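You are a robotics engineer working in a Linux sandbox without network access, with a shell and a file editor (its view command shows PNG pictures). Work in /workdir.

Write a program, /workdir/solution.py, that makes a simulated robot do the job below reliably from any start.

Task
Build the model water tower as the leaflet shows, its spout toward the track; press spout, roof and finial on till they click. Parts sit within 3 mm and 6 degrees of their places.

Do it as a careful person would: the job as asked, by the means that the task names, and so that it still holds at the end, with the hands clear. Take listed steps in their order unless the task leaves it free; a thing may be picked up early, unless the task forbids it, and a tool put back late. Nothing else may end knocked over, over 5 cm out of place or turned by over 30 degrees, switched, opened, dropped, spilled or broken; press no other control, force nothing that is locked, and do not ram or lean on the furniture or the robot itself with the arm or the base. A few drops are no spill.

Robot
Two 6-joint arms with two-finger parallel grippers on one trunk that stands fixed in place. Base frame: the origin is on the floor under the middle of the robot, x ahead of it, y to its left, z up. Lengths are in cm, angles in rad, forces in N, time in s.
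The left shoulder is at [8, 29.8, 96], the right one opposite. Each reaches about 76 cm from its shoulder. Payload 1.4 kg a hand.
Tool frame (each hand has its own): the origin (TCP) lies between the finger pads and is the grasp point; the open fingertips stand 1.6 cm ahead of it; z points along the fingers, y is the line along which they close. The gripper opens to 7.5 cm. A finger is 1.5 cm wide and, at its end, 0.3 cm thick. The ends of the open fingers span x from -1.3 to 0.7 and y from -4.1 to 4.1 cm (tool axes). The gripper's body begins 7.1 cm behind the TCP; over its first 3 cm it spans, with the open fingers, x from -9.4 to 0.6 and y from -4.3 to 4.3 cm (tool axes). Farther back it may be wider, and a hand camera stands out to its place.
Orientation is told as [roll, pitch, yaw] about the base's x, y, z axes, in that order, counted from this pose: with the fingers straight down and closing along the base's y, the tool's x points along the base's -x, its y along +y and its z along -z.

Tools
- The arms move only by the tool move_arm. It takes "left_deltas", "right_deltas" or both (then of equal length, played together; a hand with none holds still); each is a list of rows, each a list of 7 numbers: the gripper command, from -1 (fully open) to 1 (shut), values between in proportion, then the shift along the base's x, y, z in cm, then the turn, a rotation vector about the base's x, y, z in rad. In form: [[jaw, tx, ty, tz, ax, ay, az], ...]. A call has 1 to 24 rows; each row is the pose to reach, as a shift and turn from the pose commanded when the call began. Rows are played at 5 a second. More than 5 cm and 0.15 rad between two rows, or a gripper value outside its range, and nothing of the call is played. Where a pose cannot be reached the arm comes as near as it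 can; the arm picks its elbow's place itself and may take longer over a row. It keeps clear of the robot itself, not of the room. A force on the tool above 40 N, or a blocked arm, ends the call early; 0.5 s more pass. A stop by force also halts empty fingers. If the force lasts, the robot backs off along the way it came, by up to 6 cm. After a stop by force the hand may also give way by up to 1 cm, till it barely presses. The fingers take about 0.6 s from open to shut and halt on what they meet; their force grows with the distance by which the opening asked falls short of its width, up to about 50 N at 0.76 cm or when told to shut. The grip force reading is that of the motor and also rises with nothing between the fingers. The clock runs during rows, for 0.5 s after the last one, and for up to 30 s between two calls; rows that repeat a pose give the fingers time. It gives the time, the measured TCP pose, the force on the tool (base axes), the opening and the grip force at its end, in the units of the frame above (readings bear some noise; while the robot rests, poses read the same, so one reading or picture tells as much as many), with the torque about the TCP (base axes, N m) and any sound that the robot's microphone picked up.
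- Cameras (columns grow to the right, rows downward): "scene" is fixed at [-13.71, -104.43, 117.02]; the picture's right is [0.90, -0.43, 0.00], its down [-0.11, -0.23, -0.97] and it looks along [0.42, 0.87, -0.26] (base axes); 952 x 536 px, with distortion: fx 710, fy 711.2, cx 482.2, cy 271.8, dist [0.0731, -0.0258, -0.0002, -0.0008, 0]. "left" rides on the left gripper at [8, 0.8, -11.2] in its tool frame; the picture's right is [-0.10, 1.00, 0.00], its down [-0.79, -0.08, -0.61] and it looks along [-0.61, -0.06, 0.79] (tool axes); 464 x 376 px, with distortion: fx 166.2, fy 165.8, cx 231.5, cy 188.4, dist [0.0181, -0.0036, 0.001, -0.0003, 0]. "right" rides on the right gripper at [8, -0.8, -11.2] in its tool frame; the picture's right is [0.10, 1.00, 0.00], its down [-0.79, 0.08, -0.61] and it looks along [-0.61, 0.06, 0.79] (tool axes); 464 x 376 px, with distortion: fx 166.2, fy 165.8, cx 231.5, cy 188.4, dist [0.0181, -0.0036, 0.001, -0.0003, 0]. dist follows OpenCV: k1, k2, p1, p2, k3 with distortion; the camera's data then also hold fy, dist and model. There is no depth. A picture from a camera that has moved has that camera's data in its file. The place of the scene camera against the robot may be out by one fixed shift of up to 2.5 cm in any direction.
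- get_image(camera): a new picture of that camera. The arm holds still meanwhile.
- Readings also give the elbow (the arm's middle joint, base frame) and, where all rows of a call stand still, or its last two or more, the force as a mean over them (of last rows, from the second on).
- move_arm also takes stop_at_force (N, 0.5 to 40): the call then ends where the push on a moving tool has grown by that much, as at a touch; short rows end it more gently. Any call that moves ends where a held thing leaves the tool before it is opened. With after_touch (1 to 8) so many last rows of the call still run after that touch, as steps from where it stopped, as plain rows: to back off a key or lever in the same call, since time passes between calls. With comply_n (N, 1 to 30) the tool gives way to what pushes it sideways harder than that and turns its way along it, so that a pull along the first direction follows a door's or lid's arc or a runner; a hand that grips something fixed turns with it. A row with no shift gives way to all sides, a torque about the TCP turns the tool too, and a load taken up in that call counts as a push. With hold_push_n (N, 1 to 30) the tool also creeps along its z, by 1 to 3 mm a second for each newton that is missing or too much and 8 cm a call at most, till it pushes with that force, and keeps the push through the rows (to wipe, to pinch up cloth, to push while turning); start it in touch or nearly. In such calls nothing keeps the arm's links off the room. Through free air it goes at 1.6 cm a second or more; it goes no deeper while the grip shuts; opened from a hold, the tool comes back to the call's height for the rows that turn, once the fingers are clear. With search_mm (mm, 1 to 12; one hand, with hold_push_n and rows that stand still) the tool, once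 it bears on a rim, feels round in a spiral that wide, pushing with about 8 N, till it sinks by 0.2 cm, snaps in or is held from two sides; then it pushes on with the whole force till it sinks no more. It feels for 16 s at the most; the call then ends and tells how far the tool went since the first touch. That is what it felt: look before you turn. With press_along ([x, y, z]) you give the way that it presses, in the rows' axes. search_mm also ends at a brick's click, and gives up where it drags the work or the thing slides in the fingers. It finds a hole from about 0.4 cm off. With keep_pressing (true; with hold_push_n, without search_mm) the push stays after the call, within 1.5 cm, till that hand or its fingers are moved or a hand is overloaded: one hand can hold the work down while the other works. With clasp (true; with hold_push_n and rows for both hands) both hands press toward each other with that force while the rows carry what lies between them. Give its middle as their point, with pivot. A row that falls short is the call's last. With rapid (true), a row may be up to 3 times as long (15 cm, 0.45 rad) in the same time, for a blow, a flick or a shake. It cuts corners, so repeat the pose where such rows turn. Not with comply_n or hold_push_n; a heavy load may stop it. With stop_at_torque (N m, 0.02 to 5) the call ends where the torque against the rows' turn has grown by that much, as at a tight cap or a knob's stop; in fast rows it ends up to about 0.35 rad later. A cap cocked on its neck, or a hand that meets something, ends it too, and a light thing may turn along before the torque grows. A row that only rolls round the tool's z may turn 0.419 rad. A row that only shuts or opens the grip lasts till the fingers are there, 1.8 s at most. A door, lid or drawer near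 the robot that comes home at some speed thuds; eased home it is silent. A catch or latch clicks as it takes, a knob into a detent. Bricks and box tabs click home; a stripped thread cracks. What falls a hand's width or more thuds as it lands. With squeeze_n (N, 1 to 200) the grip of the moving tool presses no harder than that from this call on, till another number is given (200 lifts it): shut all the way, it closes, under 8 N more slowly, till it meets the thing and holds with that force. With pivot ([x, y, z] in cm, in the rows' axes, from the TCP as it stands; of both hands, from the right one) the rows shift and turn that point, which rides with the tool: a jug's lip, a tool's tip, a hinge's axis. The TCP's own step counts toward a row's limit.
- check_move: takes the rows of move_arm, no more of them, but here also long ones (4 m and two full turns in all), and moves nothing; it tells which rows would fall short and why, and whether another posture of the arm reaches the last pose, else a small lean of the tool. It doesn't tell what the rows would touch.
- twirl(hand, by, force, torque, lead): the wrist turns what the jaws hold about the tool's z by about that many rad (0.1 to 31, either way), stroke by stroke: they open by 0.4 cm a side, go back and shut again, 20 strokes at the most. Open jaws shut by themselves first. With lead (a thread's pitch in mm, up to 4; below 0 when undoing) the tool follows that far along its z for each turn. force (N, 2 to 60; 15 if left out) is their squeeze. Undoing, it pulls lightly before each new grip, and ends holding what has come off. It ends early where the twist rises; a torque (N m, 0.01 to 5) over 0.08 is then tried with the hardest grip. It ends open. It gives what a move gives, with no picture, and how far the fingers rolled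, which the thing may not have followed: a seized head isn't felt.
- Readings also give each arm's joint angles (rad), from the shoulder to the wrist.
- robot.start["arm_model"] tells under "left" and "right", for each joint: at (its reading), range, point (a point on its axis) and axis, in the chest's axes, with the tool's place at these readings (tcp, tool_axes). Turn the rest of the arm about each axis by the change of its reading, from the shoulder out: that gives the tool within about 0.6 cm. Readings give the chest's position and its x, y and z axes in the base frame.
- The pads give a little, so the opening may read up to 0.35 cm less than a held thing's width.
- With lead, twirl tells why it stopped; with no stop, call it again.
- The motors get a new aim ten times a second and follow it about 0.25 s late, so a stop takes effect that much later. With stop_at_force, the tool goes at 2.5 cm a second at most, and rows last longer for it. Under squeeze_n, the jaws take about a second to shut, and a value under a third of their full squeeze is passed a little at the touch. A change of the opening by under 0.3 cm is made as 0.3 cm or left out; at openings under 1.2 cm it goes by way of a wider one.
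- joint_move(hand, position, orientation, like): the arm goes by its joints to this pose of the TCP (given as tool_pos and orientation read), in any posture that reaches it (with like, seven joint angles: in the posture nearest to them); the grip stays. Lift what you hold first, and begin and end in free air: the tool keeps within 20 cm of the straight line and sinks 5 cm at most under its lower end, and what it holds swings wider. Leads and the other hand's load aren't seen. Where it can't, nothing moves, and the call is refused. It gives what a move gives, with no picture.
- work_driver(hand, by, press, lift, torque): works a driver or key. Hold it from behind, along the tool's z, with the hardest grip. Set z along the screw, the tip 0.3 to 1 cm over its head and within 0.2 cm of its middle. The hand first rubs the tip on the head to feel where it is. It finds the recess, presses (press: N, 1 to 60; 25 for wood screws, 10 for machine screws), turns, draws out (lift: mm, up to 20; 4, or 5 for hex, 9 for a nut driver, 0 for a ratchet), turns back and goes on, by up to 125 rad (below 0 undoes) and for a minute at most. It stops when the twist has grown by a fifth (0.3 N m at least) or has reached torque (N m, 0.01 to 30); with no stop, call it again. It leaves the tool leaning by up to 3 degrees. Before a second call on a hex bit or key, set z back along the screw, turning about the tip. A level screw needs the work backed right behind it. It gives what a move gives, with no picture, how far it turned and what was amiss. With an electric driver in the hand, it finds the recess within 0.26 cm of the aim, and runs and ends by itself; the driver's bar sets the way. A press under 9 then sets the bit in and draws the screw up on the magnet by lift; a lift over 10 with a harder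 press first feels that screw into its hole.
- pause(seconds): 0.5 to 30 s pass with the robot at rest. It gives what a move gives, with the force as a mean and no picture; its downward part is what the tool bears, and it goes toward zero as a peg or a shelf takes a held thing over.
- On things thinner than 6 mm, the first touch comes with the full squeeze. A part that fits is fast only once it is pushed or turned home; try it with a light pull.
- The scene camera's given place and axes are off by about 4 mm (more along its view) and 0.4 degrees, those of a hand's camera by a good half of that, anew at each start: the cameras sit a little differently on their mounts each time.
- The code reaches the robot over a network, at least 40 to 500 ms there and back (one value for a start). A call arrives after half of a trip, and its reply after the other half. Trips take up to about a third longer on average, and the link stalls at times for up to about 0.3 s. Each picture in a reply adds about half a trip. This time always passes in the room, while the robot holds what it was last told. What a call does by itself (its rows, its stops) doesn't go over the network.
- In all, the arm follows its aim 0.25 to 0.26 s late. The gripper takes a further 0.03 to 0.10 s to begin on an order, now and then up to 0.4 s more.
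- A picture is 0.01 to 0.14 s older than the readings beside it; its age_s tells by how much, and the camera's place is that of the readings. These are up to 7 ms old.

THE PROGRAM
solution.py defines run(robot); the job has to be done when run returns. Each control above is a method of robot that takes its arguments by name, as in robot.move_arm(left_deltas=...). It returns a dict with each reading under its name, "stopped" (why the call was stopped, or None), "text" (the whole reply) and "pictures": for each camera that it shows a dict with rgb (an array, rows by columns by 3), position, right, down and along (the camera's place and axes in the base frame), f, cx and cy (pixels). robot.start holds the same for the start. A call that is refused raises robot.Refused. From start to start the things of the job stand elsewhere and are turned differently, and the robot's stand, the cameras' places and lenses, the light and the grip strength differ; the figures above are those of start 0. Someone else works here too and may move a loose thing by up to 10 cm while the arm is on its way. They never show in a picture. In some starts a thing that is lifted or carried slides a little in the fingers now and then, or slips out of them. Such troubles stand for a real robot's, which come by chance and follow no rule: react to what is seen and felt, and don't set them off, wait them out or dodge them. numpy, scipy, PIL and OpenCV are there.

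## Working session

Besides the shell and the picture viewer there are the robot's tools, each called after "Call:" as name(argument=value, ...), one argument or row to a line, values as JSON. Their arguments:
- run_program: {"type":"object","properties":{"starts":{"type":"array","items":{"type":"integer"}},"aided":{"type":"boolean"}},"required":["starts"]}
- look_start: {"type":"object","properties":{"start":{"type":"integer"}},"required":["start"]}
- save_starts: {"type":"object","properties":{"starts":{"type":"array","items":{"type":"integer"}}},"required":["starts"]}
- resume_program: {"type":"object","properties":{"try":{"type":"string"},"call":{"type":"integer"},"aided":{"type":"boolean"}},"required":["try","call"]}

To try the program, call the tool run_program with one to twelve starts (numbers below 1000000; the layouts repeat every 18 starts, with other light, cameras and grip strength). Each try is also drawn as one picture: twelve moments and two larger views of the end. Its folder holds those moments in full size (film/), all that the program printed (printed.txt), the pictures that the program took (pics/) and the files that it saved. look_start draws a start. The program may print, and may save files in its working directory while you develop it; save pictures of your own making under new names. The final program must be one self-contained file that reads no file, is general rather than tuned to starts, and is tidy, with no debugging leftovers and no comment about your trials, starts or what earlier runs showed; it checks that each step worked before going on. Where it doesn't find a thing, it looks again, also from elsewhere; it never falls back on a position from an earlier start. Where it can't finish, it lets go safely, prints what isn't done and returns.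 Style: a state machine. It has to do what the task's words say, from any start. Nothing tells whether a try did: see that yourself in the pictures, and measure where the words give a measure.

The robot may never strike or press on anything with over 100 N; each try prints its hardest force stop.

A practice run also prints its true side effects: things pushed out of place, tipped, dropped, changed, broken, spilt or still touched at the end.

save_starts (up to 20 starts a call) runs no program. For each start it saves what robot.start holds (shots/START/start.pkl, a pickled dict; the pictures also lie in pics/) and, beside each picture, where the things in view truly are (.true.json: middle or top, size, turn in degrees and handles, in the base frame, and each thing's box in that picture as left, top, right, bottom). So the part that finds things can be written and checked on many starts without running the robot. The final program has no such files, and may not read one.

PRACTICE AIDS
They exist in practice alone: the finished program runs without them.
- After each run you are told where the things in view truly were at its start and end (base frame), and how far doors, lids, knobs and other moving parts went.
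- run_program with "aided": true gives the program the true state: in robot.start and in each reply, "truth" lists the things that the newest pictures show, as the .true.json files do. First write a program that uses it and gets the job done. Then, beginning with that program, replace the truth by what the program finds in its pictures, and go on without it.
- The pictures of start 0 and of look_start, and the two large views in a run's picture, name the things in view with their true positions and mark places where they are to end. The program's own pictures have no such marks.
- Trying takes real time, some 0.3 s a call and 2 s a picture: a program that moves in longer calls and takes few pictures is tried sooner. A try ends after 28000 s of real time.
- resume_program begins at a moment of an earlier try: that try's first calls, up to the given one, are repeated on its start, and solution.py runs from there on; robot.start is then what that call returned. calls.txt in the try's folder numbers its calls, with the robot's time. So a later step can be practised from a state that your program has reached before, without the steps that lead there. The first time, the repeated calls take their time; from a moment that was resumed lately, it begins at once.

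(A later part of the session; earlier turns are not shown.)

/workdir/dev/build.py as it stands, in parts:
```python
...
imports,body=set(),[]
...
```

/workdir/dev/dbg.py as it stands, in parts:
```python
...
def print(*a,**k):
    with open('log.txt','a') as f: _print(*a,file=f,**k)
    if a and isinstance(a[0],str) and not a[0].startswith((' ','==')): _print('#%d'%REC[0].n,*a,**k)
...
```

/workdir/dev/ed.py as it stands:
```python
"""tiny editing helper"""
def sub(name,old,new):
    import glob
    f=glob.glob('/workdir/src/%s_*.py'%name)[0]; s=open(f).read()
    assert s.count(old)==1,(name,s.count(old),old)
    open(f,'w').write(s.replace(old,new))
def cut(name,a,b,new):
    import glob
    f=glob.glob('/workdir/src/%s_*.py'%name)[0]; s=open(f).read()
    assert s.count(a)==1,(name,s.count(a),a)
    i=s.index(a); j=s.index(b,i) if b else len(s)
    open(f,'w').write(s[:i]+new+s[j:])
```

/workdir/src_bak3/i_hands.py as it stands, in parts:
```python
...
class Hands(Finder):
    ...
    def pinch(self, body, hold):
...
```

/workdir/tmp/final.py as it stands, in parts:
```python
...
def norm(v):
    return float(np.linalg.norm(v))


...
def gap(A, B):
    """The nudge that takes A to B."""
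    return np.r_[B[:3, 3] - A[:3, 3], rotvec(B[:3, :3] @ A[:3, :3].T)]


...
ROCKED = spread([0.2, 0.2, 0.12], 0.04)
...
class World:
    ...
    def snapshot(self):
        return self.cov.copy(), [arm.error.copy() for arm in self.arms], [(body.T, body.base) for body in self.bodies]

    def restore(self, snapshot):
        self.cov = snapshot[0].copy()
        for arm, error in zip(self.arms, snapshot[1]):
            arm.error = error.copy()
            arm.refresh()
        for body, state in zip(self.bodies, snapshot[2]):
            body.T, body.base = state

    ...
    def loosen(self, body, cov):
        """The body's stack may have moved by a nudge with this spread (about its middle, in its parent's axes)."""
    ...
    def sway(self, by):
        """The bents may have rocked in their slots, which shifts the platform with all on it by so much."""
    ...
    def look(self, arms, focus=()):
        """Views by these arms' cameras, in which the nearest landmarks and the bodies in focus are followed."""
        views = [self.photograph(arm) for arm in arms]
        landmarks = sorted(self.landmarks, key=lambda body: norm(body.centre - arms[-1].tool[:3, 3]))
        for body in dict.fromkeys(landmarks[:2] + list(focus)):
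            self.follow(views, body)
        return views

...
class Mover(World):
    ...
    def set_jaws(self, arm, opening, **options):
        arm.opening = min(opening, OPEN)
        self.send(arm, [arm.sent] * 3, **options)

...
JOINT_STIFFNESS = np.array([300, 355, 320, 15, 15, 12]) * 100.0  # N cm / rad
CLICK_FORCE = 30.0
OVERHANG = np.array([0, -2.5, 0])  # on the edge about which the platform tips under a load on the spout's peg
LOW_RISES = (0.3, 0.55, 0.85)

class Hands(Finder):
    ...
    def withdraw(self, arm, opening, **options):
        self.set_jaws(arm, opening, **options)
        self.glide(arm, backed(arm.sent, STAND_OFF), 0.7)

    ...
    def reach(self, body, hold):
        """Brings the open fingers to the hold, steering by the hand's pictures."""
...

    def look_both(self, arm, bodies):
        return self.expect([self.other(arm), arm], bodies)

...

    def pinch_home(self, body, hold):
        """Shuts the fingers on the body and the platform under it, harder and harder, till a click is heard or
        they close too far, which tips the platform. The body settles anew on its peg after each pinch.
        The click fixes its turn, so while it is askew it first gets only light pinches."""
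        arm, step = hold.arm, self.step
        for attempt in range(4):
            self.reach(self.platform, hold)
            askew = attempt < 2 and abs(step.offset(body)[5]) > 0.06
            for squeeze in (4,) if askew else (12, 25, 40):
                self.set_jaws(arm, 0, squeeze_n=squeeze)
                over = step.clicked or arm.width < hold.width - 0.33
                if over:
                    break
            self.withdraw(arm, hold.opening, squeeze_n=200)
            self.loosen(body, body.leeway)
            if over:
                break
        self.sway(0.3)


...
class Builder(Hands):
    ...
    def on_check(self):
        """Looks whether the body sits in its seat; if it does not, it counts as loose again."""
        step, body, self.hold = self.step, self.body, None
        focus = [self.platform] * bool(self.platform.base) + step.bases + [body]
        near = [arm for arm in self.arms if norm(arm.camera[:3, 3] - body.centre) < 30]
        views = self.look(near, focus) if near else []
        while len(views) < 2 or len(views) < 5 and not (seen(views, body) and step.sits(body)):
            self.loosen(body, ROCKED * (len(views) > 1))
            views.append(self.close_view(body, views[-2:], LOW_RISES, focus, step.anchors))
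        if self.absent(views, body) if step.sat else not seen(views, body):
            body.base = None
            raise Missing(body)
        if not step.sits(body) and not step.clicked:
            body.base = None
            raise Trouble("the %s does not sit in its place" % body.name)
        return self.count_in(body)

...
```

```bash
cd /workdir/dev; cat > e15.py <<'EOF'
from ed import *
cut('i','''    def pinch_home(self, body, hold):''',None,'''    def askew(self, body):
        """How far the pinched body is turned on the platform; that the pinch shifts both a little is not kept."""
        before = self.snapshot()
        self.loosen(self.platform, ROCKED)
        self.loosen(body, body.leeway)
        self.look(self.arms_near(body), [self.footing, self.platform, body])
        turn = gap(self.platform.T, body.T)[5]
        print("     askew %.3f" % turn)  #DBG
        self.restore(before)
        return abs(turn)

    def pinch_home(self, body, hold):
        """Shuts the fingers on the body and the platform under it, harder and harder, till a click is heard or
        they close too far, which tips the platform. The body settles anew on its peg after each pinch.
        The click fixes its turn, so the first pinches are given up while still light if they hold it askew."""
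        arm, step = hold.arm, self.step
        for attempt in range(5):
            self.reach(self.platform, hold)
            for squeeze in (4, LIGHT_PINCH, 25, 40):
                self.set_jaws(arm, 0, squeeze_n=squeeze)
                print("     pinch", squeeze, arm.width, hold.width, arm.force)  #DBG
                over = step.clicked or arm.width < hold.width - 0.33
                if over or squeeze == LIGHT_PINCH and attempt < 3 and self.askew(body) > 0.065:
                    break
            self.withdraw(arm, hold.opening, squeeze_n=200)
            self.loosen(body, body.leeway)
            if over:
                break
        self.sway(0.3)
''')
sub('i','CLICK_FORCE = 30.0\n','CLICK_FORCE = 30.0\nLIGHT_PINCH = 12\n')
sub('i','''    def look_both(self, arm, bodies):''','''    def arms_near(self, body):
        return [arm for arm in self.arms if norm(arm.camera[:3, 3] - body.centre) < 30]

    def look_both(self, arm, bodies):''')
sub('k','''        near = [arm for arm in self.arms if norm(arm.camera[:3, 3] - body.centre) < 30]
''','''        near = self.arms_near(body)
''')
EOF
python e15.py; cd ..; python dev/build.py final out=/workdir/tmp/final.py && python dev/lint.py tmp/final.py; python dev/build.py 043_start217@302 stop=5
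```

```text
unused def run 2899
unused arg hear arm 1417
unused arg hear sound 1417
```

Call:
resume_program(
  try="043_start217",
  call=302,
  aided=true,
)

```text
start 217: the program ran to its end; ended at 639 s after 39 calls; force stops 0; side effects: none; picture: runs/047_start217/film.png
truly, at the start (base frame, cm): water tower footing middle [48.0, 6.1, 73.0], turned 76.0 degrees; frost casing middle [41.8, -21.4, 76.1], turned -133.0 degrees; trestle bent middle [42.1, -13.9, 76.6], turned -88.0 degrees; trestle bent middle [52.1, -13.6, 76.6], turned -88.0 degrees; tank platform middle [40.9, 41.6, 73.6], turned -91.0 degrees; water tank middle [61.7, 34.2, 75.1], turned 103.0 degrees; tower ladder middle [52.3, -23.6, 79.2], turned -88.0 degrees; water spout middle [60.3, 41.3, 72.8], turned 142.0 degrees; tank roof middle [52.2, 23.0, 74.3], turned 123.0 degrees; roof finial middle [44.1, 18.6, 72.6], turned -138.0 degrees; trestle parts rack middle [47.2, -18.3, 72.8], turned -88.0 degrees; tank parts rack middle [52.5, 31.0, 72.8], turned -90.0 degrees
truly, at the end (base frame, cm): water tower footing middle [48.0, 6.1, 73.0], turned 76.0 degrees; frost casing middle [46.2, 6.6, 76.7], turned -14.0 degrees; trestle bent middle [44.2, 7.1, 77.0], turned -104.0 degrees; trestle bent middle [48.3, 6.1, 77.0], turned -104.0 degrees; tank platform middle [46.9, 6.4, 81.0], turned 76.0 degrees; water tank middle [61.7, 34.2, 75.1], turned 103.0 degrees; tower ladder middle [52.3, -23.6, 79.2], turned -88.0 degrees; water spout middle [51.5, 5.3, 82.6], turned 78.0 degrees; tank roof middle [52.2, 23.0, 74.3], turned 123.0 degrees; roof finial middle [44.1, 18.6, 72.6], turned -138.0 degrees; trestle parts rack middle [47.2, -18.3, 72.8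], turned -88.0 degrees; tank parts rack middle [52.5, 31.0, 72.8], turned -90.0 degrees; water tower leaflet middle [81.4, 14.0, 85.3], turned -105.0 degrees
#341 stopped for the test
```

```bash
cd /workdir; grep -E "askew|pinch|TEXT|^== |CRASH|Error|truth" runs/047_start217/log.txt | cut -c1-150
```

```text
== 302 PRESS spout  cpu 2 mem 94/111
     pinch 4 4.04 4.129994725046462 [ 2.3  0.6 -2. ]
     pinch 12 3.96 4.129994725046462 [ 0.9 -0.1 -0.7]
     askew -0.022
     pinch 25 3.92 4.129994725046462 [ 0.4 -0.8 -0.3]
     pinch 40 3.92 4.129994725046462 [ 2.6  0.4 -1.6]
     pinch 4 4.04 4.129994725046462 [ 0.8 -0.1 -1.6]
     pinch 12 3.98 4.129994725046462 [ 1.9  1.4 -2.1]
     askew 0.001
     pinch 25 3.94 4.129994725046462 [-0.6 -0.3  0.3]
   #337 TEXT heard: snap
     pinch 40 3.86 4.129994725046462 [ 1.8  0.1 -1.8]
== 339 CHECK spout  cpu 4 mem 111/134
== 341 CHOOSE spout  cpu 5 mem 99/134
      truth [51.5  5.3 82.6] (78.0, 0) est [50.77   4.921 82.63 ] 77 4
```

```bash
cd /workdir; python dev/build.py final && python dev/lint.py solution.py; cp solution.py tmp/final_v2.py; grep -c "DBG\|pickle\|open(" solution.py; awk 'length>120' solution.py | wc -l; diff tmp/final_v1.py solution.py | head -70
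```

```text
unused def run 2899
unused arg hear arm 1417
unused arg hear sound 1417
0
0
2267a2268
> LIGHT_PINCH = 12
2403a2405,2407
>     def arms_near(self, body):
>         return [arm for arm in self.arms if norm(arm.camera[:3, 3] - body.centre) < 30]
> 
2543a2548,2557
>     def askew(self, body):
>         """How far the pinched body is turned on the platform; that the pinch shifts both a little is not kept."""
>         before = self.snapshot()
>         self.loosen(self.platform, ROCKED)
>         self.loosen(body, body.leeway)
>         self.look(self.arms_near(body), [self.footing, self.platform, body])
>         turn = gap(self.platform.T, body.T)[5]
>         self.restore(before)
>         return abs(turn)
> 
2547c2561
<         The click fixes its turn, so while it is askew it first gets only light pinches."""
---
>         The click fixes its turn, so the first pinches are given up while still light if they hold it askew."""
2549c2563
<         for attempt in range(4):
---
>         for attempt in range(5):
2551,2552c2565
<             askew = attempt < 2 and abs(step.offset(body)[5]) > 0.06
<             for squeeze in (4,) if askew else (12, 25, 40):
---
>             for squeeze in (4, LIGHT_PINCH, 25, 40):
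2555c2568
<                 if over:
---
>                 if over or squeeze == LIGHT_PINCH and attempt < 3 and self.askew(body) > 0.065:
2819c2832
<         near = [arm for arm in self.arms if norm(arm.camera[:3, 3] - body.centre) < 30]
---
>         near = self.arms_near(body)
```

Call:
run_program(
  starts=[371,373,375,376,380],
  aided=false,
)

```text
start 371: the program ran to its end; ended at 963 s after 627 calls; force stops 0; side effects: none; picture: runs/048_start371/film.png
truly, at the start (base frame, cm): water tower footing middle [40.5, 6.6, 73.0], turned -3.0 degrees; frost casing middle [40.2, -20.6, 76.1], turned -22.0 degrees; trestle bent middle [37.5, -13.5, 76.6], turned -90.0 degrees; trestle bent middle [47.5, -13.5, 76.6], turned -90.0 degrees; tank platform middle [54.9, 21.5, 73.4], turned -26.0 degrees; water tank middle [50.3, 38.5, 75.1], turned -43.0 degrees; tower ladder middle [47.5, -23.5, 79.2], turned -90.0 degrees; water spout middle [41.0, 38.8, 73.5], turned 95.0 degrees; tank roof middle [43.4, 20.8, 74.3], turned 109.0 degrees; roof finial middle [48.5, 31.3, 73.2], turned -4.0 degrees; tank parts rack middle [42.5, 30.1, 72.8], turned -85.0 degrees; trestle parts rack middle [42.5, -18.0, 72.8], turned -90.0 degrees
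truly, at the end (base frame, cm): water tower footing middle [40.5, 6.6, 73.0], turned -3.0 degrees; frost casing middle [40.6, 8.4, 76.7], turned -94.0 degrees; trestle bent middle [40.7, 10.6, 77.0], turned 177.0 degrees; trestle bent middle [40.4, 6.4, 77.0], turned -3.0 degrees; tank platform middle [40.6, 7.7, 81.0], turned -3.0 degrees; water tank middle [40.6, 8.4, 83.5], turned -1.0 degrees; tower ladder middle [40.8, 12.1, 79.6], turned -4.0 degrees; water spout middle [40.3, 3.0, 82.6], turned -4.0 degrees; tank roof middle [40.6, 8.4, 87.2], turned 137.0 degrees; roof finial middle [40.6, 8.4, 89.4], turned 180.0 degrees; tank parts rack middle [42.5, 30.1, 72.8], turned -85.0 degrees; trestle parts rack middle [42.5, -18.0, 72.8], turned -90.0 degrees
take: the plan for the left hand is out of date
the water tower is built

start 373: the program ran to its end; ended at 895 s after 646 calls; force stops 0; side effects: none; picture: runs/048_start373/film.png
truly, at the start (base frame, cm): water tower footing middle [39.2, 7.2, 73.0], turned -95.0 degrees; frost casing middle [34.8, -19.7, 76.1], turned -54.0 degrees; trestle bent middle [37.5, -13.5, 76.6], turned -90.0 degrees; trestle bent middle [47.5, -13.5, 76.6], turned -90.0 degrees; tank platform middle [34.1, 26.1, 73.4], turned -24.0 degrees; water tank middle [55.2, 38.8, 74.8], turned -124.0 degrees; tower ladder middle [47.5, -23.5, 79.2], turned -90.0 degrees; water spout middle [46.4, 39.1, 73.2], turned 162.0 degrees; tank roof middle [55.1, 25.7, 74.2], turned -166.0 degrees; roof finial middle [33.6, 40.5, 73.1], turned 91.0 degrees; trestle parts rack middle [42.5, -18.0, 72.8], turned -90.0 degrees; tank parts rack middle [42.8, 30.4, 72.8], turned -85.0 degrees
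truly, at the end (base frame, cm): water tower footing middle [39.2, 7.2, 73.0], turned -95.0 degrees; frost casing middle [41.0, 7.0, 76.7], turned 84.0 degrees; trestle bent middle [43.1, 6.8, 77.0], turned -95.0 degrees; trestle bent middle [38.9, 7.2, 77.0], turned -95.0 degrees; tank platform middle [40.2, 7.0, 81.0], turned -95.0 degrees; water tank middle [41.0, 7.0, 83.5], turned 168.0 degrees; tower ladder middle [44.7, 6.7, 79.6], turned -96.0 degrees; water spout middle [35.6, 7.4, 82.6], turned -94.0 degrees; tank roof middle [41.0, 7.0, 87.2], turned 142.0 degrees; roof finial middle [41.0, 7.0, 89.4], turned -57.0 degrees; tank parts rack middle [42.8, 30.4, 72.8], turned -85.0 degrees; trestle parts rack middle [42.5, -18.0, 72.8], turned -90.0 degrees
take: the plan for the left hand is out of date
the water tower is built

start 375: the program ran to its end; ended at 1260 s after 832 calls; force stops 0; side effects: none; picture: runs/048_start375/film.png
truly, at the start (base frame, cm): water tower footing middle [59.8, -2.1, 73.0], turned -10.0 degrees; frost casing middle [56.0, -32.3, 76.1], turned 47.0 degrees; trestle bent middle [42.5, -23.5, 76.6], turned -90.0 degrees; trestle bent middle [52.5, -23.5, 76.6], turned -90.0 degrees; tank platform middle [55.1, 22.6, 73.4], turned 17.0 degrees; water tank middle [59.3, 31.6, 74.5], turned -14.0 degrees; tower ladder middle [52.5, -33.5, 79.2], turned -90.0 degrees; water spout middle [44.9, 15.8, 73.2], turned 1.0 degrees; tank roof middle [37.4, 10.6, 74.2], turned -101.0 degrees; roof finial middle [45.5, 10.0, 72.6], turned -18.0 degrees; tank parts rack middle [45.4, 22.7, 72.8], turned -81.0 degrees; trestle parts rack middle [47.5, -28.0, 72.8], turned -90.0 degrees
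truly, at the end (base frame, cm): water tower footing middle [59.8, -2.1, 73.0], turned -10.0 degrees; frost casing middle [60.2, -0.3, 76.7], turned 80.0 degrees; trestle bent middle [60.5, 1.8, 77.0], turned -10.0 degrees; trestle bent middle [59.8, -2.3, 77.0], turned -10.0 degrees; tank platform middle [60.1, -1.1, 81.0], turned -10.0 degrees; water tank middle [60.2, -0.4, 83.5], turned -84.0 degrees; tower ladder middle [60.8, 3.4, 79.6], turned -11.0 degrees; water spout middle [59.2, -5.7, 82.6], turned -11.0 degrees; tank roof middle [60.2, -0.4, 87.2], turned -22.0 degrees; roof finial middle [60.2, -0.4, 89.4], turned 127.0 degrees; tank parts rack middle [45.4, 22.7, 72.8], turned -81.0 degrees; trestle parts rack middle [47.5, -28.0, 72.8], turned -90.0 degrees
fit: the plan for the left hand is out of date
take: the plan for the right hand is out of date
the water tower is built

start 376: the program ran to its end; ended at 1218 s after 790 calls; force stops 0; side effects: none; picture: runs/048_start376/film.png
truly, at the start (base frame, cm): water tower footing middle [31.1, 10.2, 73.0], turned -2.0 degrees; frost casing middle [37.3, -3.5, 73.0], turned -168.0 degrees; trestle bent middle [33.2, -13.5, 76.6], turned -88.0 degrees; trestle bent middle [43.2, -13.1, 76.6], turned -88.0 degrees; tank platform middle [31.6, 40.3, 73.9], turned -68.0 degrees; water tank middle [49.8, 33.2, 75.1], turned -136.0 degrees; tower ladder middle [43.6, -23.1, 79.2], turned -88.0 degrees; water spout middle [31.8, 29.0, 73.2], turned -10.0 degrees; tank roof middle [43.6, 25.2, 74.3], turned 164.0 degrees; roof finial middle [27.4, 30.5, 72.6], turned -58.0 degrees; trestle parts rack middle [38.4, -17.8, 72.8], turned -88.0 degrees; tank parts rack middle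 [41.2, 31.8, 72.8], turned -101.0 degrees; water tower leaflet middle [72.0, -5.3, 85.3], turned -93.0 degrees
truly, at the end (base frame, cm): water tower footing middle [25.5, 8.0, 73.0], turned -3.0 degrees; frost casing middle [25.6, 9.9, 76.7], turned -2.0 degrees; trestle bent middle [25.6, 11.9, 77.0], turned -3.0 degrees; trestle bent middle [25.4, 7.7, 77.0], turned 177.0 degrees; tank platform middle [25.4, 9.0, 81.0], turned -3.0 degrees; water tank middle [25.4, 9.7, 83.5], turned -97.0 degrees; tower ladder middle [25.7, 13.6, 79.6], turned -2.0 degrees; water spout middle [25.3, 4.3, 82.6], turned 0.0 degrees; tank roof middle [25.4, 9.7, 87.2], turned -63.0 degrees; roof finial middle [25.4, 9.7, 89.4], turned -118.0 degrees; tank parts rack middle [41.2, 31.8, 72.8], turned -101.0 degrees; trestle parts rack middle [38.4, -17.8, 72.8], turned -88.0 degrees
fit: the footing is not where it was
set_down: the spout is not where it was
the water tower is built

start 380: the program ran to its end; ended at 993 s after 725 calls; force stops 0; side effects: none; picture: runs/048_start380/film.png
truly, at the start (base frame, cm): water tower footing middle [40.4, -8.3, 73.0], turned -103.0 degrees; frost casing middle [37.8, -33.9, 76.1], turned 97.0 degrees; trestle bent middle [37.5, -28.5, 76.6], turned -90.0 degrees; trestle bent middle [47.5, -28.5, 76.6], turned -90.0 degrees; tank platform middle [40.8, 22.8, 74.4], turned 88.0 degrees; water tank middle [52.8, 18.1, 75.1], turned -106.0 degrees; tower ladder middle [47.5, -38.5, 79.2], turned -90.0 degrees; water spout middle [47.0, 21.6, 73.2], turned -126.0 degrees; tank roof middle [39.6, 5.6, 74.2], turned 79.0 degrees; tank parts rack middle [45.5, 15.0, 72.8], turned -106.0 degrees;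 trestle parts rack middle [42.5, -33.0, 72.8], turned -90.0 degrees; water tower leaflet middle [71.2, -1.0, 85.3], turned -89.0 degrees
truly, at the end (base frame, cm): water tower footing middle [40.4, -8.3, 73.0], turned -103.0 degrees; frost casing middle [42.2, -8.6, 76.7], turned 167.0 degrees; trestle bent middle [44.3, -9.1, 77.0], turned -103.0 degrees; trestle bent middle [40.1, -8.2, 77.0], turned -103.0 degrees; tank platform middle [41.4, -8.5, 81.0], turned -103.0 degrees; water tank middle [42.1, -8.7, 83.5], turned -118.0 degrees; tower ladder middle [45.8, -9.5, 79.6], turned -102.0 degrees; water spout middle [36.9, -7.6, 82.6], turned -99.0 degrees; tank roof middle [42.1, -8.7, 87.2], turned -98.0 degrees; roof finial middle [42.1, -8.7, 89.4], turned 176.0 degrees; trestle parts rack middle [42.5, -33.0, 72.8], turned -90.0 degrees; tank parts rack middle [45.5, 15.0, 72.8], turned -106.0 degrees
the water tower is built
```

```bash
cd /workdir && cmp solution.py tmp/final_v2.py && echo same && python3 -m py_compile solution.py && echo compiles
```

```text
same
compiles
```

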